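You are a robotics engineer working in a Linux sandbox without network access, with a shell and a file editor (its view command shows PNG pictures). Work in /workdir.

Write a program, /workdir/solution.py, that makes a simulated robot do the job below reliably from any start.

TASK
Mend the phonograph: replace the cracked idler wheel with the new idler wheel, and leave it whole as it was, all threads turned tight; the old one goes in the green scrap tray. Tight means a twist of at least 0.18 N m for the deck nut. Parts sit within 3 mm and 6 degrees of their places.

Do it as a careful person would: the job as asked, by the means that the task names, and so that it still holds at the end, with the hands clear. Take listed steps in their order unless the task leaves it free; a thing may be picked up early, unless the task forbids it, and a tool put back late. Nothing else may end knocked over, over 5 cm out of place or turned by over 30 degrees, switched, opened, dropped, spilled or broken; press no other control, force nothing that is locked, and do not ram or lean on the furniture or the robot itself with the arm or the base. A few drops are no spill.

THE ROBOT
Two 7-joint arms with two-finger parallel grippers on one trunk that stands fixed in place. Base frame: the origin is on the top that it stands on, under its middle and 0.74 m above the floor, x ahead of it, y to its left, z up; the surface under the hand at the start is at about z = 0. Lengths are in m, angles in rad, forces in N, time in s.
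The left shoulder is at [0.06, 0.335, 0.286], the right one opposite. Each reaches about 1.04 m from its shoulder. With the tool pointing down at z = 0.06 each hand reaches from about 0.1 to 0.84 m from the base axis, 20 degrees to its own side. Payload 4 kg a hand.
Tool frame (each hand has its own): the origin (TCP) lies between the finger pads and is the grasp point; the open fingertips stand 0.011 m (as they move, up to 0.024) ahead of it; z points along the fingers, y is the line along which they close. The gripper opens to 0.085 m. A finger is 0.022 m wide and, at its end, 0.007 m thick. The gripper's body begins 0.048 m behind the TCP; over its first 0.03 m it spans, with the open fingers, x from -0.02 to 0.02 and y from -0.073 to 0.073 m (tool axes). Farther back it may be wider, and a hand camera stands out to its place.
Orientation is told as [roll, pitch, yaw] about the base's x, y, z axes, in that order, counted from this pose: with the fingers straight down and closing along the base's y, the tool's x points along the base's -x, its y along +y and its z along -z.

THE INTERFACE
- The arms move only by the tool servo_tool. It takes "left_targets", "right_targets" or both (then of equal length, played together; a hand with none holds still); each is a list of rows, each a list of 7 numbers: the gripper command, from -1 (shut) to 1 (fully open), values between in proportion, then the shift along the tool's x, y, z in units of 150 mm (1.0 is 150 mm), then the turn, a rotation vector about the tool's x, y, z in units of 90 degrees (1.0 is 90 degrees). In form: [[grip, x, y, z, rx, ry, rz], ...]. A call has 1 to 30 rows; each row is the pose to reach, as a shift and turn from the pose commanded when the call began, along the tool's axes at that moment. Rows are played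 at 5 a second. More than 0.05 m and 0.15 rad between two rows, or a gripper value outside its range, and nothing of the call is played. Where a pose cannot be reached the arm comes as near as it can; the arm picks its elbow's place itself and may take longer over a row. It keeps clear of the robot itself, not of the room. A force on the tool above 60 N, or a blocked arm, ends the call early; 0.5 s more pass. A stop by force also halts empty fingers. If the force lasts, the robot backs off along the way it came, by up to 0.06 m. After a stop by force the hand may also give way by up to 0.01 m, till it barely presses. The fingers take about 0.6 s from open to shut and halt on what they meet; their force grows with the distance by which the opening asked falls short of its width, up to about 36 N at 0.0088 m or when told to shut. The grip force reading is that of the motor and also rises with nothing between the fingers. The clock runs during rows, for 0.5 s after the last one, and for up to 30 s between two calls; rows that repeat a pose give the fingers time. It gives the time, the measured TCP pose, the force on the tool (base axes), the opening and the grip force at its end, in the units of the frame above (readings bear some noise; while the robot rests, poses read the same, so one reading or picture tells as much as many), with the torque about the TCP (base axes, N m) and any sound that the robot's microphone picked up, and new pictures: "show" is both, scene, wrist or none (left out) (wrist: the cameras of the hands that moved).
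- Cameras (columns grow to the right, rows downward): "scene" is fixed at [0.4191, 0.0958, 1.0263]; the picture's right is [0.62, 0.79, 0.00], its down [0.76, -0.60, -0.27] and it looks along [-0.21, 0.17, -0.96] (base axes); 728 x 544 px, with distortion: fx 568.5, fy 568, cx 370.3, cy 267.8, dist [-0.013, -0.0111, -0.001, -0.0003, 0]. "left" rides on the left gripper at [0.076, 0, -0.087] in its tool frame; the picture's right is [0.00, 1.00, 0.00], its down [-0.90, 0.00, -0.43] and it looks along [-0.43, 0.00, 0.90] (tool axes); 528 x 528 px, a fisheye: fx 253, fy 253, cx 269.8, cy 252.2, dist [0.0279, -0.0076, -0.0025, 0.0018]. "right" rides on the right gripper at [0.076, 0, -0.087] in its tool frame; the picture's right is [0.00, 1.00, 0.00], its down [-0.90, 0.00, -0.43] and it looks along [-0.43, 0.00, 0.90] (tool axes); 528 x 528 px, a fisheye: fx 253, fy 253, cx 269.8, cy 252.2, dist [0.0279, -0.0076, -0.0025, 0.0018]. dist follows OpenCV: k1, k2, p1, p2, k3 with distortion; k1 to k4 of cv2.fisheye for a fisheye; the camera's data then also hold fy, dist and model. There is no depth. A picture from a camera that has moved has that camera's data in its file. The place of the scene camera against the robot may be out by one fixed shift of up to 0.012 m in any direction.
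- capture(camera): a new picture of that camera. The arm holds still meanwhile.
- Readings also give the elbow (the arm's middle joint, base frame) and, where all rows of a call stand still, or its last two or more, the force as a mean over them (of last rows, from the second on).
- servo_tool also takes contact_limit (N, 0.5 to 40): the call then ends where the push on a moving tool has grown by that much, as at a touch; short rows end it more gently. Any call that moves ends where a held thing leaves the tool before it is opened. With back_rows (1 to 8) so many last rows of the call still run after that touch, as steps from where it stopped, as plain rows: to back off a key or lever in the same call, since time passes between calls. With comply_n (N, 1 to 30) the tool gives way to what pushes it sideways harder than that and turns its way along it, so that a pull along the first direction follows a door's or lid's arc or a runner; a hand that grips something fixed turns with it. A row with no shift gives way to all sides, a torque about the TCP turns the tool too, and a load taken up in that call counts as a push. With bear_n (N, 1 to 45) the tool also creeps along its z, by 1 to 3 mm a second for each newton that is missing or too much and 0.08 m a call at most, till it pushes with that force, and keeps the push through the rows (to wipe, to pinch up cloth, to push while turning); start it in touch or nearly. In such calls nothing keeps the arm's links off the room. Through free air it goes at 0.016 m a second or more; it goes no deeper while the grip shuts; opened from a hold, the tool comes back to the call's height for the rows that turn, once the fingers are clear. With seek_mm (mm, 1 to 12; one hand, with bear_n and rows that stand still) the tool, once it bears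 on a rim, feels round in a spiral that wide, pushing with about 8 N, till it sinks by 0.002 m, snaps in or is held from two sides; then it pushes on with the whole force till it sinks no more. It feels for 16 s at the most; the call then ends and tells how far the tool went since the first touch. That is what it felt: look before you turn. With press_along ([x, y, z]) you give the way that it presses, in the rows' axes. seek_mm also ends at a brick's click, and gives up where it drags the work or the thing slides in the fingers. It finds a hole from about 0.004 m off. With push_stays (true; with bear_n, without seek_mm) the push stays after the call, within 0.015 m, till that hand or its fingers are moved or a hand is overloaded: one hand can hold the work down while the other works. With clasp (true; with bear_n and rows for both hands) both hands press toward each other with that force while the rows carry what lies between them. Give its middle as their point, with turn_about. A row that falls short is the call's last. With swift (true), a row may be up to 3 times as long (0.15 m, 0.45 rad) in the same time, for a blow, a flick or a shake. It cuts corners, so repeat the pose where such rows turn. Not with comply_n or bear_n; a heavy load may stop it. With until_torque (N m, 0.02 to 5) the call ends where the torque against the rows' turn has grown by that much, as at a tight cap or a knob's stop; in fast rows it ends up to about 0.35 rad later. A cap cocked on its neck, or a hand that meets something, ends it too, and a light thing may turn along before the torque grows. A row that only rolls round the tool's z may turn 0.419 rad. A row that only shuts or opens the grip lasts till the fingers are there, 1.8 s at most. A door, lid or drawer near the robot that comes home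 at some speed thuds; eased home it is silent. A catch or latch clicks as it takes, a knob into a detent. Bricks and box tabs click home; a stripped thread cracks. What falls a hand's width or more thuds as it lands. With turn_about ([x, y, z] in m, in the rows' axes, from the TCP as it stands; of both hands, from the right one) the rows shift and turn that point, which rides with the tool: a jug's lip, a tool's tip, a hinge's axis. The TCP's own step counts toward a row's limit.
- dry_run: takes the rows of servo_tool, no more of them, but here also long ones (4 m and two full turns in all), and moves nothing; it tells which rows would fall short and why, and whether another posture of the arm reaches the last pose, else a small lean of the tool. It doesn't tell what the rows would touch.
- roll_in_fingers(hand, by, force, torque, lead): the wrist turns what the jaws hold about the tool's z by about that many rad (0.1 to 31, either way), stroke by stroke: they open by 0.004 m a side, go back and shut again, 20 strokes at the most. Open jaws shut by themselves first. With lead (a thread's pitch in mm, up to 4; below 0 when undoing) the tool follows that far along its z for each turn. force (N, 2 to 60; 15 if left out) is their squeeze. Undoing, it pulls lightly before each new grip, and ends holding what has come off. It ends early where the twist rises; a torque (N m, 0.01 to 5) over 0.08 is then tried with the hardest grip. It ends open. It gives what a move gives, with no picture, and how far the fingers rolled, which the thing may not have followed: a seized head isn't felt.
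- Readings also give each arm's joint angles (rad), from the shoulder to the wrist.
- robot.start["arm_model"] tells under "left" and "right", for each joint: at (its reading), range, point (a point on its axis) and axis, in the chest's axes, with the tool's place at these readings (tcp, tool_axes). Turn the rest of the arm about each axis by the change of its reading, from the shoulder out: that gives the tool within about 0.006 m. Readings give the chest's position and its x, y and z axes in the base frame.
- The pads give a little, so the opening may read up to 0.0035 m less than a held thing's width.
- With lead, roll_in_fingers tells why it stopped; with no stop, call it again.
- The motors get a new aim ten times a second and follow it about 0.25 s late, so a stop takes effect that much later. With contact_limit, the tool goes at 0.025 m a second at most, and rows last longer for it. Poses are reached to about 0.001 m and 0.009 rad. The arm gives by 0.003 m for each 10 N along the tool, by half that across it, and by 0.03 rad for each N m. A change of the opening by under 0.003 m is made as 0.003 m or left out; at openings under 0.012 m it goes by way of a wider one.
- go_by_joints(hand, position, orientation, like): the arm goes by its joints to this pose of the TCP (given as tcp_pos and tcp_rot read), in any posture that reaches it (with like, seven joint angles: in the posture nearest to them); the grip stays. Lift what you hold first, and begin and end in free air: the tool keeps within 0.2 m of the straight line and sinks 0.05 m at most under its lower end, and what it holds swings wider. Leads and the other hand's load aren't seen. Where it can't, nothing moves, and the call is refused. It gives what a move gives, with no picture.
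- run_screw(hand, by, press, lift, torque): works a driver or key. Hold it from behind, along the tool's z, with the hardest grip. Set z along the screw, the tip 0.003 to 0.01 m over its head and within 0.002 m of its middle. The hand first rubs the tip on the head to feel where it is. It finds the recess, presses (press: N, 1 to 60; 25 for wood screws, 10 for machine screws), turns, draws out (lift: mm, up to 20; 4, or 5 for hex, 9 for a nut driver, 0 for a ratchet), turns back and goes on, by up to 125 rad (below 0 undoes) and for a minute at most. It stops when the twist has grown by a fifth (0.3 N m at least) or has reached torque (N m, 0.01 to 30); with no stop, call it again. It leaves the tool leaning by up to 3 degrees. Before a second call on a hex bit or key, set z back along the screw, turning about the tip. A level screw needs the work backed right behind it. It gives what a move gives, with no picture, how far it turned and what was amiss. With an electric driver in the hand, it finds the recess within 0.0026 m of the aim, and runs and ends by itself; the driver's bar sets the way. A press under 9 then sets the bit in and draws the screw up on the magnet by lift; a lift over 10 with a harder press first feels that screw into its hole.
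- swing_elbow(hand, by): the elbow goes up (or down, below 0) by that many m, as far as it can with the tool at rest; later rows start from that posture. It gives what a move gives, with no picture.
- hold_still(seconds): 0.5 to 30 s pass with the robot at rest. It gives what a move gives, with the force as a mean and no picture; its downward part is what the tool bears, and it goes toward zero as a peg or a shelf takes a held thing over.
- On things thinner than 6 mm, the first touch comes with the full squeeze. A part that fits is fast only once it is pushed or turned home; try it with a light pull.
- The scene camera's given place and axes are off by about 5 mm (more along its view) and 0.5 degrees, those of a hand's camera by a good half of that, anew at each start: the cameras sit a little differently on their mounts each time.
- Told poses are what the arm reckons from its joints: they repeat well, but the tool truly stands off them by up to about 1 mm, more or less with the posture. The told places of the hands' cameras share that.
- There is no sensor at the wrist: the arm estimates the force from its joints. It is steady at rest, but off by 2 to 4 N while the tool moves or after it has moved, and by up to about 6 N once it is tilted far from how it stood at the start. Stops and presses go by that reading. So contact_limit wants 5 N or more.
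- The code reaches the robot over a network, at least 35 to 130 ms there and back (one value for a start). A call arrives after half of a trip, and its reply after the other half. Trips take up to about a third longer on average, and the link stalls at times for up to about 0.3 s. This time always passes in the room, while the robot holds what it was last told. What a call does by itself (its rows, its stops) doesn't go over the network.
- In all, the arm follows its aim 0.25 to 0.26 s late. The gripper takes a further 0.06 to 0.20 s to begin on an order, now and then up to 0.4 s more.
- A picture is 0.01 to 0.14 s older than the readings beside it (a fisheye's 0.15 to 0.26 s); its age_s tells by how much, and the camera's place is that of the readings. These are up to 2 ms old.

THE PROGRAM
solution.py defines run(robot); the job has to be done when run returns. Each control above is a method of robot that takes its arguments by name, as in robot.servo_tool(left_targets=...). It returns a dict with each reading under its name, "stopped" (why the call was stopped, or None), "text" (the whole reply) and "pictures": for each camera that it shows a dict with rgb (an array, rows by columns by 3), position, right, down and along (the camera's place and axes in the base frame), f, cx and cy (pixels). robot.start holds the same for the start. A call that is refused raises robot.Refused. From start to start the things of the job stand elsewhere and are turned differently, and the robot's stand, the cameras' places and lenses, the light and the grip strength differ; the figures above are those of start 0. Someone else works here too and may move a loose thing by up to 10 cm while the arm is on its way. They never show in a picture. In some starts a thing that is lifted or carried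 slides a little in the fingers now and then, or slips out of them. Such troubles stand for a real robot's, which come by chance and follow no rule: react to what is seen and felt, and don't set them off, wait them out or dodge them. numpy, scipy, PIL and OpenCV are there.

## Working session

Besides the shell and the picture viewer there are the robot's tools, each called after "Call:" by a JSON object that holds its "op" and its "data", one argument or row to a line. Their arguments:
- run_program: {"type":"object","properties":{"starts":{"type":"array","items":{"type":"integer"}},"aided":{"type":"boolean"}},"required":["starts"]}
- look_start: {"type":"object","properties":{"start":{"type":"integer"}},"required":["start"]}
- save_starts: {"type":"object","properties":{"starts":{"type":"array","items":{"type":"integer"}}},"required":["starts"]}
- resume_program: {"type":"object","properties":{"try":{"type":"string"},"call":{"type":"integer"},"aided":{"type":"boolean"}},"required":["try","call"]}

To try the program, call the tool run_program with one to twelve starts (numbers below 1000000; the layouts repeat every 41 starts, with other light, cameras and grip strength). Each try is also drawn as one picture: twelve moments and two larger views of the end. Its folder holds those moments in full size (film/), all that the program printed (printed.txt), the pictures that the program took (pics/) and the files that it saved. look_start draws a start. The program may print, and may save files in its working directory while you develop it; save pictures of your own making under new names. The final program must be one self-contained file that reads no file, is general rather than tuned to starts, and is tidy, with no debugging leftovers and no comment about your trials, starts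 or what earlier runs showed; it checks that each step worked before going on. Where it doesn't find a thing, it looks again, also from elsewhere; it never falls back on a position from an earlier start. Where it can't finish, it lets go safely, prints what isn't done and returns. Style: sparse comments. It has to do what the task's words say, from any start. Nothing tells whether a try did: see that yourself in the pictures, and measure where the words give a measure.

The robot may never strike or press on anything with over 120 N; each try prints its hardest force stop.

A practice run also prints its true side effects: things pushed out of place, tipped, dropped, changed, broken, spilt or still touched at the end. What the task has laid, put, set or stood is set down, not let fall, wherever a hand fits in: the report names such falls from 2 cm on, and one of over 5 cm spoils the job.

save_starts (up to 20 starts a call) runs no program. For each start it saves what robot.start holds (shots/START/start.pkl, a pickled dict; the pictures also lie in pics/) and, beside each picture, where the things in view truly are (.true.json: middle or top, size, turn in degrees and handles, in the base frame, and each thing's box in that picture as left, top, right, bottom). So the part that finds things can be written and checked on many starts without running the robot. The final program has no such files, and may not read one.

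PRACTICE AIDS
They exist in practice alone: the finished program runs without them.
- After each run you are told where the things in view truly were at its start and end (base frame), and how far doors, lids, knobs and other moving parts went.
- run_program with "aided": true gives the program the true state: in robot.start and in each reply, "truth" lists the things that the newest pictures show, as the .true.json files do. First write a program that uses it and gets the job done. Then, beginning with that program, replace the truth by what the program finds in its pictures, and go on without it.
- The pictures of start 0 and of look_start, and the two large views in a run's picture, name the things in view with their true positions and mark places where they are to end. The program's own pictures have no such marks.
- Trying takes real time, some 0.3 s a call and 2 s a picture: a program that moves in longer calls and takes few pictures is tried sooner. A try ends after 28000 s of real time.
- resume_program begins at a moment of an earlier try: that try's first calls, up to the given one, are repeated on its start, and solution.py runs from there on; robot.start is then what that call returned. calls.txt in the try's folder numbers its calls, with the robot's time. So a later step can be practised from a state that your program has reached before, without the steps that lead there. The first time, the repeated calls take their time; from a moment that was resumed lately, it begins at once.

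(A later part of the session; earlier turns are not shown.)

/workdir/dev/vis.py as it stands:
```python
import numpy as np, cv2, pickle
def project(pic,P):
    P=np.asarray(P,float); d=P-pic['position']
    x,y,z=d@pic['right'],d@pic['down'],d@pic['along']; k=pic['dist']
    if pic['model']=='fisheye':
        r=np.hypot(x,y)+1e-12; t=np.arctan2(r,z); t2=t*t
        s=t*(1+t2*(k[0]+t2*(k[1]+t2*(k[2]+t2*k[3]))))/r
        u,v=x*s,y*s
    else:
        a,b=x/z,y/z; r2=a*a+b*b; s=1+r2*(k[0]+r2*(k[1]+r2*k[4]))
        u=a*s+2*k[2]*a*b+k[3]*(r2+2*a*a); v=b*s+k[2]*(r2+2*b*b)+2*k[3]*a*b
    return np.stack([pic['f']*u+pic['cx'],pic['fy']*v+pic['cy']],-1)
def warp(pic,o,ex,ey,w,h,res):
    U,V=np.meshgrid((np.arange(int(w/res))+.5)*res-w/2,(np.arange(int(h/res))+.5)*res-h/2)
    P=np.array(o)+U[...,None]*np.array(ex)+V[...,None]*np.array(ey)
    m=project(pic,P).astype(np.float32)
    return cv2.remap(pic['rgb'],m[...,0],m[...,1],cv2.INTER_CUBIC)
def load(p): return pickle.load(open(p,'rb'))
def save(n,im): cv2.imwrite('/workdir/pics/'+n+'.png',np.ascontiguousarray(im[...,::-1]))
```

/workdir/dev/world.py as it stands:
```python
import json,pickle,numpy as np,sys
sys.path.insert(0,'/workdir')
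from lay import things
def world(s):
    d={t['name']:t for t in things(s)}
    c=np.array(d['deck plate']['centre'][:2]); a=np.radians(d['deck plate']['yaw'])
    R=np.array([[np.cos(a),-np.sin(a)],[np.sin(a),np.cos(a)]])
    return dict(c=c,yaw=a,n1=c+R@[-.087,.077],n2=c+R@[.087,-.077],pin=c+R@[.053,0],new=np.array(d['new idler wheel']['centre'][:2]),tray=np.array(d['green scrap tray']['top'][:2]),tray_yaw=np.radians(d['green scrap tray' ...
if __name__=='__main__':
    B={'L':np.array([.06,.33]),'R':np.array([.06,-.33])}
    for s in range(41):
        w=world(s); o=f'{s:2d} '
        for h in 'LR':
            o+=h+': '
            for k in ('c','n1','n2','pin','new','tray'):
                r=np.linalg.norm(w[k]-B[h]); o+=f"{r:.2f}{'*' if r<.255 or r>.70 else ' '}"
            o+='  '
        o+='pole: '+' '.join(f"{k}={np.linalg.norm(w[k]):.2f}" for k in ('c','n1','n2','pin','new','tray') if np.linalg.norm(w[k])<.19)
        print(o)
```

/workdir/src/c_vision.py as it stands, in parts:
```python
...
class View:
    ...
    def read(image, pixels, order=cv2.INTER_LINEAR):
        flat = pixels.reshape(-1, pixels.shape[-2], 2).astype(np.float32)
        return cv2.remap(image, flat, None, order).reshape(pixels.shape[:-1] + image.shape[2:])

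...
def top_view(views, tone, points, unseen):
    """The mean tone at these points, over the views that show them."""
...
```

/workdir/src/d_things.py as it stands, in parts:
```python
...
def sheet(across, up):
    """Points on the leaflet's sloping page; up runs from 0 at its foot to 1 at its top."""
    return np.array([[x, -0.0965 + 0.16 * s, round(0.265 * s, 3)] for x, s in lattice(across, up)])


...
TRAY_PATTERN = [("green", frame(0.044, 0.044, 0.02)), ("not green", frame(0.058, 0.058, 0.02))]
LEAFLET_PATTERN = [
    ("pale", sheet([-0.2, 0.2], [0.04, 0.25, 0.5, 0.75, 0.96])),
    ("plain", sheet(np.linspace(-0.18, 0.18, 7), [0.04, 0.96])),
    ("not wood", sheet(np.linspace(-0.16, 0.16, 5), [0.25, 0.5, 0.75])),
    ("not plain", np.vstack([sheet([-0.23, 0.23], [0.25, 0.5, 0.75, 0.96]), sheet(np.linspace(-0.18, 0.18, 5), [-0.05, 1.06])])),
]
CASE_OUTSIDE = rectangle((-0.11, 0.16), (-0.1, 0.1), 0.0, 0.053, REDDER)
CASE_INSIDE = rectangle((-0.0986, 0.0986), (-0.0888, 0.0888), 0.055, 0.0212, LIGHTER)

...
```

```bash
cd /workdir; cat src/e_bench.py src/f_plan.py
```

```text
# ---------------------------------------------------------------- room to move
# A solid is a box (middle, axes, half sides) whose plan is rounded outward by a radius.

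CARRY_HEIGHT = 0.122
PADS = 24
MAP_STEP, MAP_CELLS = 0.01, 60


def block(pose, x, y, z, radius=0.0):
    low, high = np.transpose([x, y, z])
    return carry(pose, (low + high) / 2), turn(2, pose[3]), (high - low) / 2, radius


def post(pose, centre, radius, top):
    return block(pose, [centre[0]] * 2, [centre[1]] * 2, (0, top), radius)


def part_solids(part, pose):
    x, y = part.half
    return [block(pose, (-x, x), (-y, y), (0, part.slab), part.radius), post(pose, (0, 0), part.width / 2, part.height)]


ROBOT_SOLIDS = [
    post(ORIGIN, (0, 0), 0.055, 0.06),
    block(ORIGIN, (-0.1, 0.076), (-0.027, 0.027), (0.06, 0.103), 0.003),
    (np.array([-0.11, 0, 0.5]), turn(1, -0.264), np.array([0, 0, 0.42]), 0.03),
    *(post(ORIGIN, SHOULDER[hand], 0.06, 0.33) for hand in HANDS),
]


def gaps(points, solids):
    """The distance from each point to the nearest solid, up to 0.1."""
    flat = points.reshape(-1, 3)
    low, high = flat.min(0), flat.max(0)
    nearest = np.full(len(flat), 0.1)
    for middle, axes, half, radius in solids:
        extent = abs(axes) @ half + radius + 0.1
        if np.any(middle + extent < low) or np.any(middle - extent > high):
            continue
        x, y, z = (abs((flat - middle) @ axes) - half).T
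        plan = np.hypot(np.maximum(x, 0), np.maximum(y, 0)) + np.minimum(np.maximum(x, y), 0) - radius
        distance = np.hypot(np.maximum(plan, 0), np.maximum(z, 0)) + np.minimum(np.maximum(plan, z), 0)
        nearest = np.minimum(nearest, distance)
    return nearest.reshape(points.shape[:-1])


def hand_balls(opening):
    """Balls (x, y, z, radius) in the tool's frame that cover the hand; the first PADS are the finger pads."""
    tip, y = fingertip(opening), opening / 2
    pad = lattice([-0.007, 0, 0.007], [y + 0.004], tip - np.array([0.004, 0.012, 0.02, 0.028]), [0.004])
    finger = np.vstack([
        lattice([-0.006, 0.006], [y + 0.008], [tip - 0.035], [0.008]),
        lattice([-0.006, 0.006], [y + 0.016], [tip - 0.043], [0.009]),
        lattice([-0.007, 0.007], [y + 0.023], [tip - 0.053], [0.011]),
        lattice([-0.006, 0.006], [y / 2 + 0.038], [tip - 0.072], [0.014]),
        [[0, y / 2, -0.04, 0.02], [0, 0.054, -0.07, 0.018], [0, 0.054, -0.09, 0.018], [0.056, 0.028, -0.145, 0.022]],
    ])
    body = [[0, 0, -0.08, 0.036], [-0.03, 0, -0.095, 0.025], [0.05, 0, -0.11, 0.02], [0.082, 0, -0.1, 0.023],
            *([0, 0, z, 0.046] for z in np.linspace(-0.115, -WRIST, 6))]
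    return np.vstack([pad, pad * [1, -1, 1, 1], finger, finger * [1, -1, 1, 1], body])


def strain(joints):
    """A cost for a posture: small where it is easy, infinite where it is out of reach."""
    azimuth, _, _, bend, _, pitch, twist = np.moveaxis(abs(joints), -1, 0)
    able = (azimuth < 2.4) & (bend > 0.33) & (bend < 2.46) & (pitch > 0.15) & (pitch < 1.97) & (twist < 2.45)
    cost = 0.15 * twist**2 + 2 * ramp(twist, 1.8, 2.45) + ramp(bend, 0.7, 0.33) + ramp(bend, 2.3, 2.46)
    return np.where(able, cost, np.inf)


def bearing(hand, pos):
    d = np.asarray(pos)[..., :2] - SHOULDER[hand][:2]
    return np.arctan2(d[..., 1], d[..., 0]), np.linalg.norm(d, axis=-1)


def yaw_for(hand, pos, twist):
    """The tool's yaw at which the last joint stands at this twist from its middle."""
    return bearing(hand, pos)[0] - np.pi - twist


def twist_for(hand, pos, yaw):
    return wrap(yaw_for(hand, pos, yaw))


def grasp_pose(part, foot, yaw, lean):
    """The tool's place and axes when it holds the part whose foot is here."""
    rot = tool_axes(yaw, lean)
    height = part.hold + 0.004 + 0.011 * abs(np.sin(lean))
    return foot[..., :3] + np.multiply.outer(height, UP) - (fingertip(part.width) - 0.004) * rot[..., 2], rot


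class Bench:
    """What is known of the table and the things on it."""

    def __init__(self):
        self.parts = make_parts()
        self.case = self.tray = self.leaflet = None
        self.bins = []
        self.map_centre = self.room = None

    def seat_of(self, part):
        return np.array([*carry(self.case, part.seat), self.case[3]])

    def pose_of(self, part):
        return self.seat_of(part) if part.seated else part.pose

    def case_edges(self):
        deck, platter = self.parts["deck plate"], self.parts["platter"]
        shown = [CASE_OUTSIDE] if deck.seated else [CASE_OUTSIDE, CASE_INSIDE]
        for part in self.parts.values():
            covered = part.seat[2] < deck.seat[2] and deck.seated or part.fastening == "thread" and not platter.seated
            if part.seated and not covered:
                shown.append(part.seated_edges + [*part.seat[:2], 0, 0, part.seat[2], part.seat[2], 0, 0, 0])
        return np.vstack(shown)

    def solids(self, hand=None, without=()):
        found = ROBOT_SOLIDS + self.bins + [post(ORIGIN, SHOULDER[other], 0.075, 0.8) for other in HANDS if hand and other != hand]
        case = self.case
        if case is not None:
            found += [block(case, x, y, (0, top)) for x, y, top in [
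                ((-0.11, 0.16), (-0.1, 0.1), 0.021), ((-0.11, -0.098), (-0.1, 0.1), 0.055), ((0.098, 0.16), (-0.1, 0.1), 0.055),
                ((-0.11, 0.16), (-0.1, -0.088), 0.055), ((-0.11, 0.16), (0.088, 0.1), 0.055), ((0.02, 0.07), (-0.113, -0.1), 0.04),
                ((0.123, 0.148), (-0.055, 0.04), 0.096), ((0.12, 0.15), (0.04, 0.11), 0.106)]]
            found += [post(case, (0, 0), 0.028, 0.04), post(case, (0, 0), 0.0035, 0.1055), post(case, (0.081, 0), 0.004, 0.04)]
            found += [post(case, stud, 0.003, 0.071) for stud in STUDS]
            for part in self.parts.values():
                if part not in without and self.pose_of(part) is not None:
                    found += part_solids(part, self.pose_of(part))
        if self.tray is not None:
            for side in (-0.047, 0.047):
                found += [block(self.tray, (-0.05, 0.05), (side, side), (0, 0.022), 0.003),
                          block(self.tray, (side, side), (-0.05, 0.05), (0, 0.022), 0.003)]
        if self.leaflet is not None:
            page = turn(2, self.leaflet[3]) @ turn(0, -np.arctan2(0.16, 0.265))
            found += [(carry(self.leaflet, [0, -0.0165, 0.1325]), page, np.array([0.21, 0.001, 0.168]), 0.014),
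                      block(self.leaflet, (-0.21, 0.21), (0.0, 0.1), (0, 0.15), 0.014)]
        return found

    def room_at(self, points):
        """How far these points lie inside the table's bare top."""
        cells = (points[..., :2] - self.map_centre) / MAP_STEP + MAP_CELLS
        return ndimage.map_coordinates(self.room, np.moveaxis(cells, -1, 0), order=1)

    def chart(self, views):
        """Maps the table's bare top and the bins."""
        self.map_centre = self.case[:2].copy()
        grid = floor_grid(self.map_centre, 2 * MAP_CELLS, MAP_STEP / 2)
        bare = cv2.medianBlur(top_view(views, "table", grid, 0.0), 5)[::2, ::2] > 0.55
        bare[gaps(grid[::2, ::2] + 0.01 * UP, self.solids()) < 0.05] = True
        self.room = ndimage.distance_transform_edt(np.pad(bare, 1))[1:-1, 1:-1] * MAP_STEP
        self.bins = []
        for tone in ("blue", "yellow"):
            seen = np.minimum(*(top_view(views, tone, grid + z * UP, 0.0) for z in (0.0, 0.06))) > 0.5
            labels, count = ndimage.label(ndimage.binary_opening(seen, iterations=3))
            for label in range(1, count + 1):
                (x, y), size, angle = cv2.minAreaRect(grid[labels == label][:, :2].astype(np.float32))
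                if min(size) > 0.05:
                    self.bins.append((np.array([x, y, 0.07]), turn(2, np.radians(angle)), np.array([*size, 0.14]) / 2, 0.03))


def clearance(hand, pos, rot, opening, solids, load=None):
    """For each pose: the posture's cost, and the room round the pads and round the rest of the arm and its load."""
    joints = inverse(hand, pos, rot)
    _, _, elbow, wrist = forward(hand, joints)
    balls = hand_balls(opening)
    if load is not None:
        balls = np.vstack([balls, np.c_[load, np.zeros(len(load))]])
    points = pos[..., None, :] + balls[:, :3] @ np.swapaxes(rot, -1, -2)
    links = [wrist + share * (elbow - wrist) for share in (0.25, 0.5, 0.75, 1.0)]
    points = np.concatenate([points, np.stack(links, -2)], -2)
    room = np.minimum(gaps(points, solids), points[..., 2] + 0.002) - np.r_[balls[:, 3], [0.055] * len(links)]
    return strain(joints), room[..., :PADS].min(-1), room[..., PADS:].min(-1)


# ---------------------------------------------------------------- choosing grips, places and ways

LEANS = np.radians([0, -4, 4, -8, 8, -13, 13, -18, 18, -24, 24])
GRIP_TURNS = np.radians(np.arange(0, 360, 15))
STROKE_STEP = np.pi / 16


@dataclass
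class Plan:
    hand: str
    lean: float
    turn: float             # the tool's yaw less the part's
    target: np.ndarray      # the part's pose when it has been moved
    goal: str


def grip_cost(hand, part, foot, yaw, lean, solids, opening=None):
    """What it costs to hold the part at this foot and to lift it straight up from there."""
    pos, rot = grasp_pose(part, foot, yaw, lean)
    lift = np.maximum(CARRY_HEIGHT - foot[..., 2], 0.03)
    cost = np.zeros(pos.shape[:-1])
    for share in (0.0, 0.25, 0.55, 1.0):
        posture, pads, body = clearance(hand, pos + np.multiply.outer(share * lift, UP), rot, opening or part.opening, solids)
        cost = np.maximum(cost, np.where((pads > 0) & (body > 0.003), posture + 1.5 * ramp(body, 0.016, 0.003), np.inf))
    for failed_hand, failed_pos, failed_rot in part.failed:
        alike = (np.linalg.norm(pos - failed_pos, axis=-1) < 0.03) & (np.sum(rot * failed_rot, (-1, -2)) > 2.85)
        cost += 4.0 * alike * (failed_hand == hand)
    return cost


def stroke_range(bench, hand, nut, lean):
    """The yaws between which the hand can turn this nut, and what that costs."""
    seat = bench.seat_of(nut)
    yaws = yaw_for(hand, seat, np.arange(10, -11, -1) * STROKE_STEP)
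    costs = grip_cost(hand, nut, seat, yaws, lean + 0 * yaws, bench.solids(hand, [nut]), nut.width + 0.009)
    best = None, None, np.inf
    for steps in (16, 12, 8, 4):
        for first in range(len(yaws) - steps):
            span = costs[first:first + steps + 1]
            cost = (span.max() + span.mean()) / 2 + 16 / steps - 1
            if cost < best[2]:
                best = yaws[first], yaws[first + steps], cost
    return best


def site_costs(bench, hand, part, pose, at_seat, without=()):
    """The cost of each lean and each turn of the grip for the part at this pose."""
    lean, grip_turn = np.meshgrid(LEANS, GRIP_TURNS, indexing="ij")
    leaning = abs(lean) * (14 if at_seat else 7)
    if at_seat and part.fastening == "thread":
        return leaning + [[stroke_range(bench, hand, part, angle)[2]] for angle in LEANS]
    on_corner = np.cos(12 * grip_turn) > 0
    cost = grip_cost(hand, part, pose, pose[3] + grip_turn, lean, bench.solids(hand, [part, *without]))
    return cost + leaning + on_corner * (6.0 if part.is_plate else 0.7)


def find_berth(bench, part, hand, lean, grip_turn, twist, taker=None):
    """A free place on the table where this grip can set the part down; taker is a hand and lean that must reach it too."""
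    others = [other for other in bench.parts.values() if other is not part]
    solids = bench.solids(hand, [part])
    taken = solids + [solid for other in others if other.berth is not None for solid in part_solids(other, other.berth)]
    spots = floor_grid(bench.case, 26, 0.02).reshape(-1, 3) * [1, 1, 0]
    local = (spots - bench.case[:3]) @ turn(2, bench.case[3])
    size = max(part.radius, min(part.half))
    spots = spots[(np.linalg.norm(local, axis=1) + size < 0.55) & (local[:, 1] + size < 0.3)]
    room, gap = bench.room_at(spots) - size, np.minimum(gaps(spots + 0.004 * UP, taken), gaps(spots + 0.07 * UP, taken))
    cost = 3 * np.linalg.norm(spots - bench.case[:3], axis=1) + 1.5 * ramp(room, 0.08, 0.02) + ramp(gap - size, 0.07, 0.03)
    for user in [hand] + ([taker[0]] if taker else []):
        cost += 12 * np.maximum(abs(bearing(user, spots)[1] - 0.45) - 0.1, 0)
    cost[(room < 0.025) | (gap < min(size + 0.03, 0.099))] = np.inf
    order = np.argsort(cost)[:np.isfinite(cost).sum()]
    twists = np.arange(-8, 9) * 0.25
    for first in range(0, len(order), 12):
        chosen = order[first:first + 12]
        feet = np.repeat(spots[chosen, None], len(twists), 1)
        yaws = yaw_for(hand, feet, twists)
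        total = cost[chosen, None] + 0.3 * abs(twists - twist) + grip_cost(hand, part, feet, yaws, lean + 0 * yaws, solids)
        outline = feet[..., None, :] + part.outline() @ np.swapaxes(turn(2, yaws - grip_turn), -1, -2)
        spare = np.min([gaps(outline + z * UP, taken).min(-1) for z in (0.004, 0.07, CARRY_HEIGHT)], 0)
        total += ramp(spare, 0.06, 0.025)
        total[(spare < 0.025) | (bench.room_at(outline).min(-1) < 0.02)] = np.inf
        if taker:
            other_yaws = yaw_for(taker[0], feet, twists)
            total += grip_cost(taker[0], part, feet, other_yaws, taker[1] + 0 * yaws, bench.solids(taker[0], [part])).min(1)[:, None]
        i, j = np.unravel_index(np.argmin(total), total.shape)
        if np.isfinite(total[i, j]):
            return np.array([*feet[i, j], yaws[i, j] - grip_turn])
    return None


def goal_pose(bench, part, goal):
    return bench.seat_of(part) if goal == "seat" else bench.tray + [0, 0, TRAY_FLOOR, 0]


def choose(bench, part, goal, active, without=()):
    """Plans a move of the part to its seat, the tray or the table; by way of the table if that is easier."""
    pose = bench.pose_of(part)
    start = np.array([site_costs(bench, hand, part, pose, part.seated, without) + 1.2 * (hand != active) for hand in HANDS])
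    taker = None
    if goal != "table":
        target = goal_pose(bench, part, goal)
        end = np.array([site_costs(bench, hand, part, target, goal == "seat") for hand in HANDS])
        turned = (np.inf if part.is_plate else 0.6 * (goal == "seat" and "wheel" not in part.name)) * np.ones((len(GRIP_TURNS),) * 2)
        np.fill_diagonal(turned, 0)
        direct = start[..., None] + end[..., None, :] + turned
        if direct.min() < start.min() + end.min() + 3.5:
            h, lean, i, j = np.unravel_index(np.argmin(direct), direct.shape)
            return Plan(HANDS[h], LEANS[lean], GRIP_TURNS[i], target + [0, 0, 0, GRIP_TURNS[j] - GRIP_TURNS[i]], goal)
        if not np.isfinite(end.min()):
            raise Trouble(f"no hand can bring the {part.name} to the {goal}")
        h, lean, _ = np.unravel_index(np.argmin(end), end.shape)
        taker = HANDS[h], LEANS[lean]
    for index in np.argsort(start.min(2), axis=None):
        h, lean = np.unravel_index(index, start.shape[:2])
        if np.isfinite(start[h, lean].min()):
            grip_turn = GRIP_TURNS[np.argmin(start[h, lean])]
            twist = 0.0 if part.seated and part.fastening == "thread" else twist_for(HANDS[h], pose, pose[3] + grip_turn)
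            berth = find_berth(bench, part, HANDS[h], LEANS[lean], grip_turn, twist, taker)
            if berth is not None:
                return Plan(HANDS[h], LEANS[lean], grip_turn, berth, "table")
    raise Trouble(f"no hand can take the {part.name} and set it down")


def stance(rot):
    """The yaw and the lean of a tool whose fingers close along a level line."""
    yaw = np.arctan2(-rot[0, 1], rot[1, 1])
    m = FLIP @ turn(2, -yaw) @ rot
    return yaw, np.arctan2(m[0, 2], m[2, 2])


def route(hand, start, end, opening, solids, load=None):
    """Poses that lead up, across and down from one pose to another, round the arm's own foot and clear of the solids."""
    ends = np.array([[*bearing(hand, pos), twist_for(hand, pos, stance(rot)[0]), stance(rot)[1]] for pos, rot in (start, end)])
    lowest = max(fingertip(opening), -np.min(load @ start[1][2]) if load is not None else 0) + CARRY_HEIGHT
    best = None, -np.inf
    for extra, bulge, upright in lattice([0, 0.04, 0.1, 0.17], [0, 0.5, 1], [0, 1] if load is None else [0]):
        share = np.linspace(0, 1, 101)[:, None]
        arch = np.sin(np.pi * share[:, 0])
        azimuth, radius, twist, lean = (ends[0] + share * (ends[1] - ends[0])).T
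        radius = radius + bulge * arch**0.6 * (0.42 - radius)
        heights = [max(pos[2], lowest + extra) for pos, _ in (start, end)]
        pos = np.c_[SHOULDER[hand][:2] + radius[:, None] * np.c_[np.cos(azimuth), np.sin(azimuth)], np.linspace(*heights, 101)]
        rot = tool_axes(azimuth - np.pi - twist, lean * (1 - upright * arch))
        posture, pads, body = clearance(hand, pos[::2], rot[::2], opening, solids, load)
        merit = min(pads.min(), body.min(), 0.02) - 0.02 * extra - 0.001 * (bulge + upright)
        if np.isfinite(posture[2:-2]).all() and min(pads.min(), body.min()) > 0.001 and merit > best[1]:
            best = (pos, rot), merit
        if best[1] > 0.0195 - 0.02 * extra:
            break
    if best[0] is None:
        return None
    pos, rot = best[0]
    turns = Rotation.from_matrix(np.swapaxes(rot[:-1], 1, 2) @ rot[1:]).magnitude()
    effort = np.r_[0, np.cumsum(np.maximum(np.linalg.norm(np.diff(pos, axis=0), axis=1) / 0.035, turns / 0.115))]
    picks = np.searchsorted(effort, np.linspace(0, effort[-1], int(effort[-1]) + 2)[1:] - 1e-9)
    top, over = (pos[0], rot[0]), (pos[-1], rot[-1])
    return line(start, top) + [top] + [(pos[i], rot[i]) for i in picks] + [over] + line(over, end)


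def line(start, end, step=0.035, turn_step=0.12):
    spin = Rotation.from_matrix(start[1].T @ end[1]).as_rotvec()
    count = int(np.ceil(max(np.linalg.norm(end[0] - start[0]) / step, np.linalg.norm(spin) / turn_step, 1)))
    return [(start[0] + share * (end[0] - start[0]), start[1] @ Rotation.from_rotvec(share * spin).as_matrix())
            for share in np.arange(1, count + 1) / count]
```

```bash
cd /workdir; cat dev/lib.py; echo ------; cat dev/t6.py; echo ------; cat dev/base.py; echo -----; cat solution.py | head -80
```

```text
import sys,glob,pickle,time
sys.path.insert(0,'/workdir/dev')
exec(''.join(open(f).read() for f in sorted(glob.glob('/workdir/src/[a-z]_*.py'))))
from vis import load,save
from world import world
np.set_printoptions(precision=2,suppress=True,linewidth=170)
def mkview(pic,read=None,mount=None):
    read=read or pic['read']; v=View(pic,mount)
    if v.fisheye:
        h=min(HANDS,key=lambda h:np.linalg.norm(np.array(read[h+'_tcp_pos'])-pic['position']))
        v.hand=h; v.pos=np.array(read[h+'_tcp_pos']); v.rot=Rotation.from_euler('xyz',read[h+'_tcp_rot']).as_matrix()@FLIP
        v.hide_hand(v.pos,v.rot,read[h+'_grip_width'])
    return v
def lv(p,mount=None): return mkview(load(p),mount=mount)
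def startviews(s):
    st=load(f'/workdir/shots/{s}/start.pkl'); return [mkview(st['pictures'][c],st) for c in('left','right','scene')]
S12=[0,1,4,6,9,10,16,21,26,29,34,38]
------
exec(open('dev/lib.py').read())
T=[]
for s in S12:
    w=world(s); b=Bench(); b.case=np.r_[w['c'],0,w['yaw']]; b.tray=np.r_[w['tray'],0,w['tray_yaw']]; b.parts['new wheel'].pose=np.r_[w['new'],0,0]
    V=[lv(f'runs/015_start{s}/{n}.pkl') for n in('survey_left','survey_right','c0','c1','c3','c4')]+startviews(s)[:2]
    def faces(places,yaw):
        d=b.case[:2]-places[...,:2]; return (d@[np.sin(yaw),-np.cos(yaw)]>0.15)
    b.leaflet,sc=sweep(V,LEAFLET_PATTERN,b.case,.65,.008,ALL_YAWS,faces)
    if w['leaf']: print(s,(b.leaflet[:2]-w['leaf']['centre'][:2])*1e3,np.degrees(wrap(b.leaflet[3]-np.radians(w['leaf']['yaw']))).round(),round(sc,2))
    else: print(s,'?',b.leaflet,sc)
    b.chart(V); g=floor_grid(b.case,180,.01/3)
    tv=top_view(V,'table',g,0); im=np.stack([tv*160,tv*160,tv*160],-1); im[...,1]+=90*(b.room_at(g)>.025); im[gaps(g+.01*UP,b.solids())<0]=(255,0,0); im[gaps(g+.2*UP,b.solids())<0]=(255,0,255)
    im=np.ascontiguousarray(im[::-1,::-1].astype(np.uint8)); cv2.putText(im,str(s),(5,25),0,0.8,(0,255,255),2); T.append(im)
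save('a',np.vstack([np.hstack(T[i*4:i*4+4]) for i in range(3)]))
------
import numpy as np, cv2, pickle
from scipy.spatial.transform import Rotation as Rot
R0 = np.diag([-1.0, 1.0, -1.0])
def rpy2R(rpy): return Rot.from_euler('xyz', rpy).as_matrix() @ R0
def R2rpy(R): return Rot.from_matrix(R @ R0).as_euler('xyz')
def down(yaw): return rpy2R([0,0,yaw])
class X:
    def __init__(s, robot):
        s.r = robot; s.last = robot.start; s.grip={'left':1.0,'right':1.0}; s.n=0
        s.cmd={h:s.pose(h) for h in ('left','right')}
    def pose(s,h): return np.array(s.last[h+'_tcp_pos']), rpy2R(s.last[h+'_tcp_rot'])
    def log(s,tag,h):
        L=s.last
        print(tag,'t',L.get('time_s'),'pos',L[h+'_tcp_pos'],'rot',L[h+'_tcp_rot'],'F',L[h+'_ft_force'],'T',L[h+'_wrist_torque'],'w',L[h+'_grip_width'],'gf',L[h+'_grasp_force'],'q',L[h+'_joint angles'],'stop',L['stopped'])
    def call(s,name,**kw):
        r=getattr(s.r,name)(**kw)
        s.last={**s.last,**r}
        return r
    def move(s,h,p=None,R=None,grip=None,step=0.04,astep=0.13,hold=0,**kw):
        p0,Ra=s.cmd[h]
        p=p0 if p is None else np.array(p,float); R=Ra if R is None else R
        if grip is not None: s.grip[h]=grip
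        rv=Rot.from_matrix(Ra.T@R).as_rotvec()
        n=int(max(1,np.ceil(np.linalg.norm(p-p0)/step),np.ceil(np.linalg.norm(rv)/astep)))
        poses=[(p0+(p-p0)*k/n,Ra@Rot.from_rotvec(rv*k/n).as_matrix()) for k in range(1,n+1)]+[(p,R)]*hold
        for i in range(0,len(poses),30):
            pc,Rc=s.cmd[h]
            rows=[[s.grip[h],*(Rc.T@(q-pc)/0.15),*(Rot.from_matrix(Rc.T@Q).as_rotvec()/(np.pi/2))] for q,Q in poses[i:i+30]]
            r=s.call('servo_tool',**{h+'_targets':[[float(v) for v in w] for w in rows]},**kw)
            s.cmd[h]=poses[min(i+29,len(poses)-1)]
            if r['stopped'] or 'out of reach' in r['text'] or np.linalg.norm(s.pose(h)[0]-s.cmd[h][0])>0.012:
                s.cmd[h]=s.pose(h); break
        return r
    def goj(s,h,p,R,**kw):
        r=s.call('go_by_joints',hand=h,position=[float(v) for v in p],orientation=[float(v) for v in R2rpy(R)],**kw)
        s.cmd[h]=(np.array(p,float),R); return r
    def snap(s,c,name=None):
        r=s.r.capture(camera=c)
        pic=r['pictures'][c]
        s.n+=1
        pickle.dump({**pic,'truth':r.get('truth'),'read':{k:v for k,v in s.last.items() if k not in('pictures','arm_model')}},open(f'{name or s.n}.pkl','wb'))
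        return pic
    def truth(s,name):
        return [t for t in s.r.start['truth'] if t['name']==name]
CAM=np.array([0.076,0,-0.087]); CAX=np.array([[0,1,0],[-0.903,0,-0.4295],[-0.4295,0,0.903]]).T
def cam_pose(c,along,downv):
    a=np.array(along,float);a/=np.linalg.norm(a); d=np.array(downv,float); d-=a*(d@a); d/=np.linalg.norm(d)
    C=np.stack([np.cross(d,a),d,a],1); R=C@CAX.T
    R=Rot.from_matrix(R).as_matrix()
    return np.array(c)-R@CAM,R
def G(w): return float(np.clip(w/0.085*2-1,-1,1))
def tip(w): return 0.011+np.sqrt(0.0571**2-(w/2-0.005)**2)-0.0435
def extra(x):
    t=x.last['text'].split('\n')
    keep=[l for l in t if not l.startswith(('time_s','left_','right_','chest','left joints','right joints'))]
    keep=[l for l in keep if not l.startswith(('stopped in','stops so far'))]
    if keep: print('   >>',' | '.join(keep)[:400])
def fine(x,h,p,R=None):
    p=np.array(p,float)
    x.move(h,p,R,hold=1)
    for _ in range(2):
        e=p-x.pose(h)[0]
        if np.linalg.norm(e)<0.0004: break
        x.move(h,x.cmd[h][0]+e,hold=1)
def short(x,tag,h):
    L=x.last
    print(tag,L.get('time_s'),L[h+'_tcp_pos'],L[h+'_tcp_rot'],'F',L[h+'_ft_force'],'T',L[h+'_wrist_torque'],'w',L[h+'_grip_width'],'gf',L[h+'_grasp_force'],(L['stopped'] or '')[:70])
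    extra(x)
def pick(x,h,c,ztip,w,zup,yaw=0,op=0.014):
    z=ztip+tip(w)
    x.move(h,[*x.cmd[h][0][:2],max(zup,x.cmd[h][0][2])])
    x.move(h,[*c,zup],down(yaw),grip=G(w+op))
    fine(x,h,[*c,z+0.025]); x.snap(h)
    x.move(h,x.cmd[h][0]-[0,0,0.025],contact_limit=8); short(x,'at',h)
    x.move(h,grip=-1); short(x,'shut',h)
    return z
def lift(x,h,dz,zup):
    x.move(h,x.cmd[h][0]+[0,0,dz],step=0.003); short(x,'lift',h)
    x.move(h,[*x.cmd[h][0][:2],zup]); short(x,'up',h); x.snap(h)
def put(x,h,c,z,w,zup,yaw=0):
    x.move(h,[*c,zup],down(yaw)); x.move(h,[*c,z+0.012]); short(x,'over',h)
    x.move(h,[*c,z-0.006],step=0.002,contact_limit=6); short(x,'down',h); x.snap(h)
    x.move(h,grip=G(w+0.016)); x.move(h,[*c,z+0.04]); x.snap(h); x.move(h,[*c,zup])

def tr(x,h,names):
    x.snap(h); d=pickle.load(open(f'{x.n}.pkl','rb'))
    print('    ',x.n,[(t['name'][:12],t['centre'],t['yaw'],t['tilt']) for t in d['truth'] if any(n in t['name'] for n in names) and 'centre' in t])
def wiggle(x,h,amp=0.003):
    p=x.cmd[h][0].copy()
    for d in ([1,0,0],[-1,0,0],[0,1,0],[0,-1,0]):
        x.move(h,p+amp*np.array(d),step=0.002,hold=2); short(x,'  wig',h)
    x.move(h,p,step=0.002)

def trial(x,h,seat,zclear,offs,lim=8,depth=0.006):
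    for o in offs:
        x.move(h,[*x.cmd[h][0][:2],zclear],step=0.004)
        fine(x,h,[seat[0]+o[0]/1e3,seat[1]+o[1]/1e3,zclear]); e=(x.pose(h)[0][:2]-seat[:2])*1e3
        x.move(h,x.cmd[h][0]-[0,0,depth],step=0.0015,contact_limit=lim)
        L=x.last; print('trial',o,e.round(1),'->',((x.pose(h)[0]-seat)*1e3).round(1),L[h+'_ft_force'],'stop' if L['stopped'] else 'IN')
def roll(x,h,ang,step=0.41,hold=0,dz=0,**kw):
    n=int(np.ceil(abs(ang)/step)); p,R=x.cmd[h]
    rows=[]
    for k in list(range(1,n+1))+[n]*hold:
        rows.append([x.grip[h],0,0,dz*k/n/0.15,0,0,float(ang*k/n/(np.pi/2))])
    r=x.call('servo_tool',**{h+'_targets':rows},**kw)
    x.cmd[h]=(p+R[:,2]*dz,R@Rot.from_rotvec([0,0,ang]).as_matrix())
    if r['stopped'] or 'out of reach' in r['text']: x.cmd[h]=x.pose(h)
    return r
-----
import numpy as np, cv2, pickle
from scipy.spatial.transform import Rotation as Rot
R0 = np.diag([-1.0, 1.0, -1.0])
def rpy2R(rpy): return Rot.from_euler('xyz', rpy).as_matrix() @ R0
def R2rpy(R): return Rot.from_matrix(R @ R0).as_euler('xyz')
def down(yaw): return rpy2R([0,0,yaw])
class X:
    def __init__(s, robot):
        s.r = robot; s.last = robot.start; s.grip={'left':1.0,'right':1.0}; s.n=0
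        s.cmd={h:s.pose(h) for h in ('left','right')}
    def pose(s,h): return np.array(s.last[h+'_tcp_pos']), rpy2R(s.last[h+'_tcp_rot'])
    def log(s,tag,h):
        L=s.last
        print(tag,'t',L.get('time_s'),'pos',L[h+'_tcp_pos'],'rot',L[h+'_tcp_rot'],'F',L[h+'_ft_force'],'T',L[h+'_wrist_torque'],'w',L[h+'_grip_width'],'gf',L[h+'_grasp_force'],'q',L[h+'_joint angles'],'stop',L['stopped'])
    def call(s,name,**kw):
        r=getattr(s.r,name)(**kw)
        s.last={**s.last,**r}
        return r
    def move(s,h,p=None,R=None,grip=None,step=0.04,astep=0.13,hold=0,**kw):
        p0,Ra=s.cmd[h]
        p=p0 if p is None else np.array(p,float); R=Ra if R is None else R
        if grip is not None: s.grip[h]=grip
        rv=Rot.from_matrix(Ra.T@R).as_rotvec()
        n=int(max(1,np.ceil(np.linalg.norm(p-p0)/step),np.ceil(np.linalg.norm(rv)/astep)))
        poses=[(p0+(p-p0)*k/n,Ra@Rot.from_rotvec(rv*k/n).as_matrix()) for k in range(1,n+1)]+[(p,R)]*hold
        for i in range(0,len(poses),30):
            pc,Rc=s.cmd[h]
            rows=[[s.grip[h],*(Rc.T@(q-pc)/0.15),*(Rot.from_matrix(Rc.T@Q).as_rotvec()/(np.pi/2))] for q,Q in poses[i:i+30]]
            r=s.call('servo_tool',**{h+'_targets':[[float(v) for v in w] for w in rows]},**kw)
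            s.cmd[h]=poses[min(i+29,len(poses)-1)]
            if r['stopped'] or 'out of reach' in r['text'] or np.linalg.norm(s.pose(h)[0]-s.cmd[h][0])>0.012:
                s.cmd[h]=s.pose(h); break
        return r
    def goj(s,h,p,R,**kw):
        r=s.call('go_by_joints',hand=h,position=[float(v) for v in p],orientation=[float(v) for v in R2rpy(R)],**kw)
        s.cmd[h]=(np.array(p,float),R); return r
    def snap(s,c,name=None):
        r=s.r.capture(camera=c)
        pic=r['pictures'][c]
        s.n+=1
        pickle.dump({**pic,'truth':r.get('truth'),'read':{k:v for k,v in s.last.items() if k not in('pictures','arm_model')}},open(f'{name or s.n}.pkl','wb'))
        return pic
    def truth(s,name):
        return [t for t in s.r.start['truth'] if t['name']==name]
CAM=np.array([0.076,0,-0.087]); CAX=np.array([[0,1,0],[-0.903,0,-0.4295],[-0.4295,0,0.903]]).T
def cam_pose(c,along,downv):
    a=np.array(along,float);a/=np.linalg.norm(a); d=np.array(downv,float); d-=a*(d@a); d/=np.linalg.norm(d)
    C=np.stack([np.cross(d,a),d,a],1); R=C@CAX.T
    R=Rot.from_matrix(R).as_matrix()
    return np.array(c)-R@CAM,R
def G(w): return float(np.clip(w/0.085*2-1,-1,1))
def tip(w): return 0.011+np.sqrt(0.0571**2-(w/2-0.005)**2)-0.0435
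def extra(x):
    t=x.last['text'].split('\n')
    keep=[l for l in t if not l.startswith(('time_s','left_','right_','chest','left joints','right joints'))]
    keep=[l for l in keep if not l.startswith(('stopped in','stops so far'))]
    if keep: print('   >>',' | '.join(keep)[:400])
def fine(x,h,p,R=None):
    p=np.array(p,float)
    x.move(h,p,R,hold=1)
    for _ in range(2):
        e=p-x.pose(h)[0]
        if np.linalg.norm(e)<0.0004: break
        x.move(h,x.cmd[h][0]+e,hold=1)
def short(x,tag,h):
    L=x.last
    print(tag,L.get('time_s'),L[h+'_tcp_pos'],L[h+'_tcp_rot'],'F',L[h+'_ft_force'],'T',L[h+'_wrist_torque'],'w',L[h+'_grip_width'],'gf',L[h+'_grasp_force'],(L['stopped'] or '')[:70])
    extra(x)
def pick(x,h,c,ztip,w,zup,yaw=0,op=0.014):
    z=ztip+tip(w)
    x.move(h,[*x.cmd[h][0][:2],max(zup,x.cmd[h][0][2])])
    x.move(h,[*c,zup],down(yaw),grip=G(w+op))
    fine(x,h,[*c,z+0.025]); x.snap(h)
    x.move(h,x.cmd[h][0]-[0,0,0.025],contact_limit=8); short(x,'at',h)
    x.move(h,grip=-1); short(x,'shut',h)
    return z
def lift(x,h,dz,zup):
    x.move(h,x.cmd[h][0]+[0,0,dz],step=0.003); short(x,'lift',h)
    x.move(h,[*x.cmd[h][0][:2],zup]); short(x,'up',h); x.snap(h)
def put(x,h,c,z,w,zup,yaw=0):
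```

View /workdir/pics/a.png

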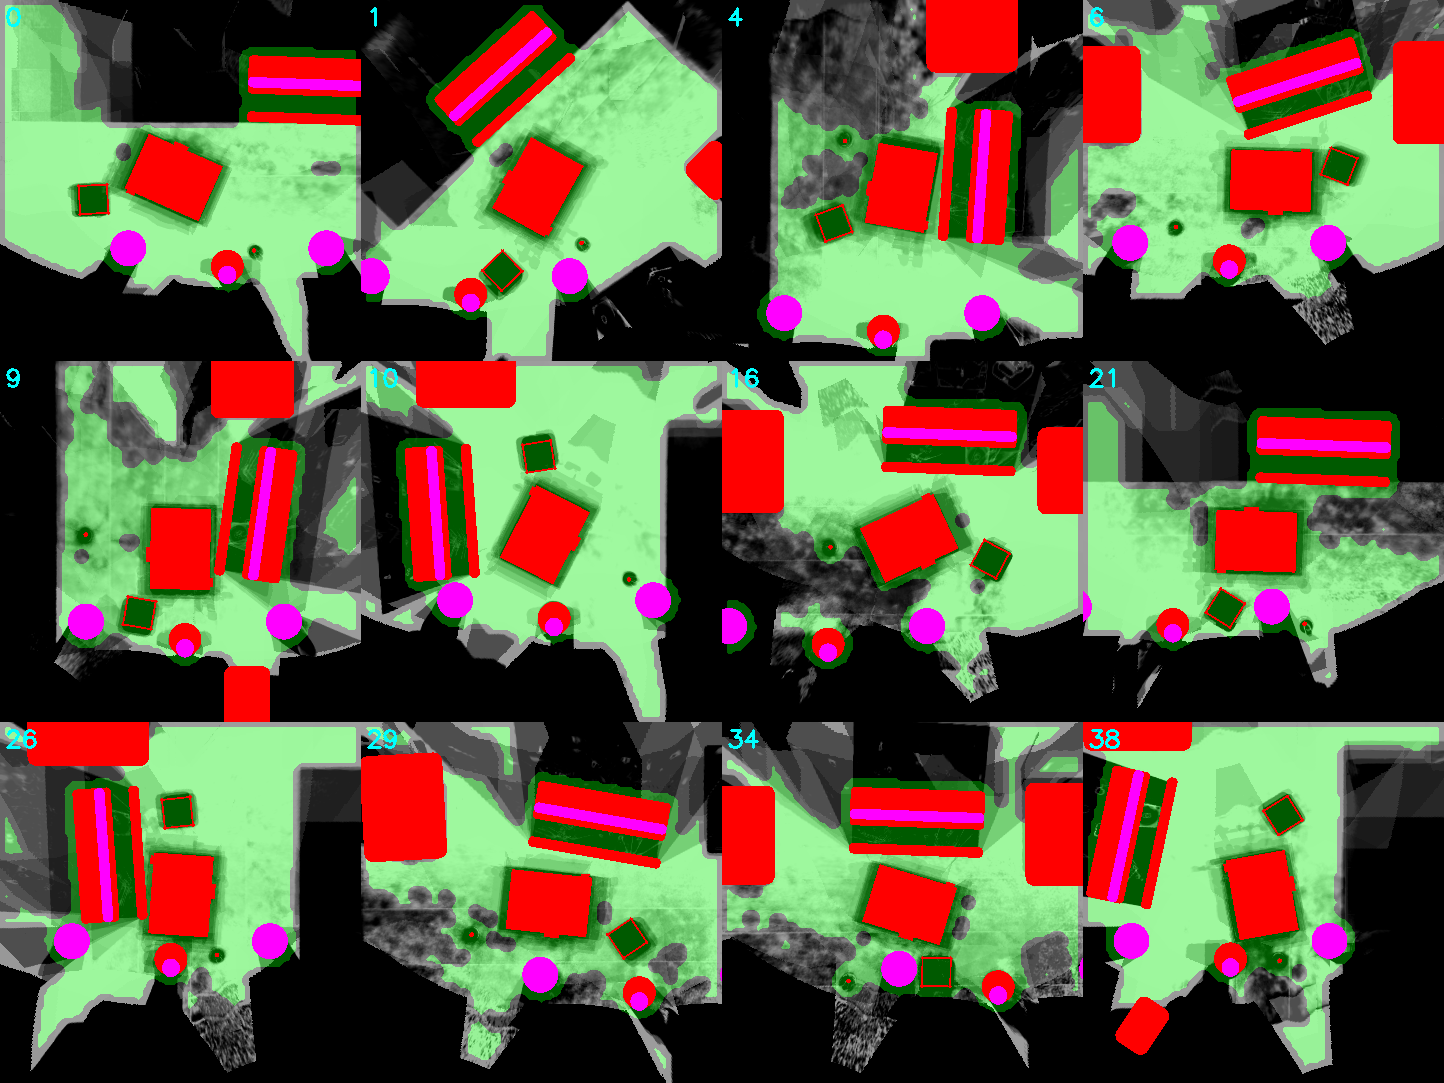

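View /workdir/start0/pics/000_scene.png

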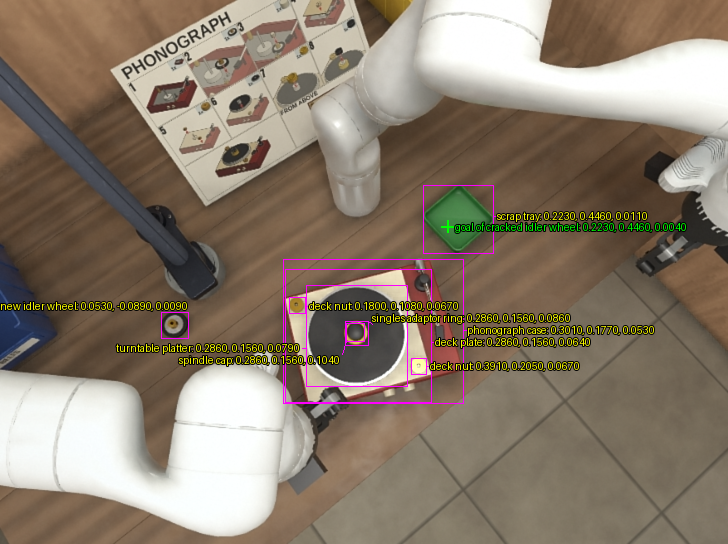

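```bash
cd /workdir; cat dev/world.py; cat lay.py; ls runs | tail -20; ls runs/015_start0; cat dev/e12.py | head -60
```

```text
import json,pickle,numpy as np,sys
sys.path.insert(0,'/workdir')
from lay import things
def world(s):
    d={t['name']:t for t in things(s)}
    c=np.array(d['deck plate']['centre'][:2]); a=np.radians(d['deck plate']['yaw'])
    R=np.array([[np.cos(a),-np.sin(a)],[np.sin(a),np.cos(a)]])
    return dict(c=c,yaw=a,n1=c+R@[-.087,.077],n2=c+R@[.087,-.077],pin=c+R@[.053,0],new=np.array(d['new idler wheel']['centre'][:2]),tray=np.array(d['green scrap tray']['top'][:2]),tray_yaw=np.radians(d['green scrap tray']['yaw']),leaf=d.get('leaflet'))
if __name__=='__main__':
    B={'L':np.array([.06,.33]),'R':np.array([.06,-.33])}
    for s in range(41):
        w=world(s); o=f'{s:2d} '
        for h in 'LR':
            o+=h+': '
            for k in ('c','n1','n2','pin','new','tray'):
                r=np.linalg.norm(w[k]-B[h]); o+=f"{r:.2f}{'*' if r<.255 or r>.70 else ' '}"
            o+='  '
        o+='pole: '+' '.join(f"{k}={np.linalg.norm(w[k]):.2f}" for k in ('c','n1','n2','pin','new','tray') if np.linalg.norm(w[k])<.19)
        print(o)
import json,pickle,numpy as np,cv2
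def things(s):
    d={}
    for c in ['scene','left','right']:
        for t in json.load(open(f'shots/{s}/pics/000_{c}.true.json'))['things']:
            p=t.get('centre',t.get('top'))
            d[(t['name'],tuple(p))]=t
    return list(d.values())
if __name__=='__main__':
    tiles=[]
    names=set()
    for s in range(42):
        im=np.full((260,260,3),255,np.uint8)
        if s<41:
            P=lambda x,y:(int(130-y*150),int(190-x*150))
            for yy in (0,0.335,-0.335): cv2.circle(im,P(0.06 if yy else 0,yy),7,(0,0,0),1)
            for t in things(s):
                names.add(t['name'])
                p=t.get('centre',t.get('top')); a=np.radians(t['yaw']); sx,sy=t['size'][:2]
                R=np.array([[np.cos(a),-np.sin(a)],[np.sin(a),np.cos(a)]])
                pts=np.array([P(*(p[:2]+R@np.array([i*sx/2,j*sy/2]))) for i,j in ((1,1),(1,-1),(-1,-1),(-1,1))])
                col={'phonograph case':(0,0,255),'new idler wheel':(255,0,255),'scrap tray':(0,160,0),'green scrap tray':(0,160,0),'leaflet':(120,120,120),'parts bin':(255,0,0)}.get(t['name'],(0,180,220))
                cv2.polylines(im,[pts],True,col,1)
            st=pickle.load(open(f'shots/{s}/start.pkl','rb'))
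            for h in ('left','right'): cv2.drawMarker(im,P(*st[h+'_tcp_pos'][:2]),(0,0,0),cv2.MARKER_CROSS,6)
            cv2.putText(im,str(s),(3,15),0,.5,(0,0,0))
        cv2.rectangle(im,(0,0),(259,259),(0,0,0))
        tiles.append(im)
    cv2.imwrite('pics/lay.png',np.vstack([np.hstack(tiles[r*7:r*7+7]) for r in range(6)]))
    print(names)
    for s in range(41):
        d={t['name']:t for t in things(s)}
        g=lambda n:(d[n].get('centre',d[n].get('top'))[:2],d[n]['yaw']) if n in d else None
        print(s,'deck',g('deck plate'),'new',g('new idler wheel'),'tray',g('green scrap tray'),'leaf',g('leaflet'))
007_start3
008_start3
009_start3
010_start3
011_start3
012_start3
013_start3
014_start3
015_start0
015_start1
015_start10
015_start16
015_start21
015_start26
015_start29
015_start34
015_start38
015_start4
015_start6
015_start9
c0.pkl
c1.pkl
c2.pkl
c3.pkl
c4.pkl
calls.txt
film
film.png
idle_left.pkl
idle_right.pkl
pics
printed.txt
scene.pkl
solution.py
survey_left.pkl
survey_right.pkl
def both(x,paths,**kw):
    n=max(len(p) for p in paths.values())
    for i in range(0,n,30):
        a={}
        for h,path in paths.items():
            path=list(path)+[path[-1]]*(n-len(path)); pc,Rc=x.cmd[h]
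            a[h+'_targets']=[[float(v) for v in [x.grip[h],*(Rc.T@(q-pc)/0.15),*(Rot.from_matrix(Rc.T@Q).as_rotvec()/(np.pi/2))]] for q,Q in path[i:i+30]]
            x.cmd[h]=path[min(i+29,n-1)]
        r=x.call('servo_tool',**a,**kw); extra(x)
        if r['stopped'] or 'out of reach' in r['text']:
            for h in paths: x.cmd[h]=x.pose(h)
            break
def line(a,b):
    rv=Rot.from_matrix(a[1].T@b[1]).as_rotvec(); n=int(max(1,np.ceil(np.linalg.norm(b[0]-a[0])/0.045),np.ceil(np.linalg.norm(rv)/0.14)))
    return [(a[0]+(b[0]-a[0])*k/n,a[1]@Rot.from_rotvec(rv*k/n).as_matrix()) for k in range(1,n+1)]
def run(robot):
    import time
    x=X(robot); tr0={t['name']:t for t in robot.start['truth']}
    S={'left':1,'right':-1}
    both(x,{h:line(x.cmd[h],(x.cmd[h][0]*[1,1,0]+[0,0,0.42],down(0)))+line((x.cmd[h][0]*[1,1,0]+[0,0,0.42],down(0)),(np.array([0.36,0.24*S[h],0.47]),down(0))) for h in HANDS})
    for h in HANDS: x.log('survey',h); x.snap(h,'survey_'+h)
    for h in HANDS:
        q=np.array([0,-0.1,0,0.75,0,1.6,0.0]); q[6]=np.sign(x.last[h+'_joint angles'][6])*1.2
        p,R,_,_=forward(h,q)
        try: x.goj(h,p,R,like=[float(v) for v in q]); x.log('idle',h); extra(x)
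        except robot.Refused as e: print('refused',e)
        x.snap(h,'idle_'+h)
    x.snap('scene','scene')
    c=np.array(tr0['deck plate']['centre'][:2])
    h=min(HANDS,key=lambda h:abs(np.linalg.norm(c-SHOULDER[h][:2])-0.48))
    az=np.arctan2(*(c-SHOULDER[h][:2])[::-1]); sg=np.sign(x.last[h+'_joint angles'][6])*JOINT_SIGN[h][6]
    p=np.array([*c,0.3]); R=down(az+np.pi-sg*1.6)
    if np.linalg.norm(c-SHOULDER[h][:2])>0.62: p[2]=0.2
    try: x.goj(h,p,R,like=[float(v) for v in inverse(h,p,R)]); x.log('over',h); print(inverse(h,p,R).round(2)); extra(x)
    except robot.Refused as e: print('refused',e); return
    x.snap(h,'c0')
    for i,(d,z) in enumerate([(-1.6,0.15),(0,0.15),(1.6,0.15),(1.6,0.2)]):
        x.move(h,[*c,z],down(az+np.pi+sg*d),hold=1); x.log('cal',h); extra(x); x.snap(h,f'c{i+1}')
```

```bash
cd /workdir; python - <<'E'
import re
p='src/d_things.py'; s=open(p).read()
old=s[s.index('LEAFLET_PATTERN = ['):s.index('CASE_OUTSIDE')]
new='''LEAFLET_PATTERN = [
    ("pale", sheet([-0.2, 0.2], [0.04, 0.25, 0.5, 0.75, 0.96])),
    ("plain", sheet(np.linspace(-0.18, 0.18, 7), [0.04, 0.96])),
    ("not wood", sheet(np.linspace(-0.16, 0.16, 5), [0.25, 0.5, 0.75])),
    ("not plain", sheet(np.linspace(-0.18, 0.18, 5), [-0.05, 1.06])),
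    *(("wood", sheet([side], [0.1, 0.25, 0.5, 0.75, 0.96])) for side in (-0.23, 0.23)),
]
'''
open(p,'w').write(s.replace(old,new))
p='src/e_bench.py'; s=open(p).read()
s=s.replace('''bare = cv2.medianBlur(top_view(views, "table", grid, 0.0), 5)[::2, ::2] > 0.55''','''surely = np.max([top_view([view], "table", grid, 0.0) for view in views], 0)
        bare = cv2.medianBlur(surely * top_view(views, "wood", grid, 0.0), 5)[::2, ::2] > 0.4''')
open(p,'w').write(s)
E
sed -i "s/tv=top_view(V,'table',g,0)/tv=top_view(V,'wood',g,0)/" dev/t6.py; time python dev/t6.py
```

```text
0 ? [ 0.57 -0.24  0.   -2.16] 0.5690998
1 ? [ 0.02 -0.5   0.    1.75] 0.59246546
4 [-4.  6.] -2.0 0.86
6 [-4.  4.] -1.0 0.9
9 [-9.  4.] 2.0 0.87
10 [ 0. -3.] 0.0 0.91
16 [-5. 12.] 1.0 0.69
21 ? [0.61 0.15 0.   0.56] 0.6001225
26 [-4. -5.] -3.0 0.81
29 [-6. -4.] -1.0 0.91
34 [1. 1.] 2.0 0.91
38 ? [ 0.4   0.32  0.   -0.21] 0.7603848
real	0m16.336s
user	0m21.494s
sys	0m0.493s
```

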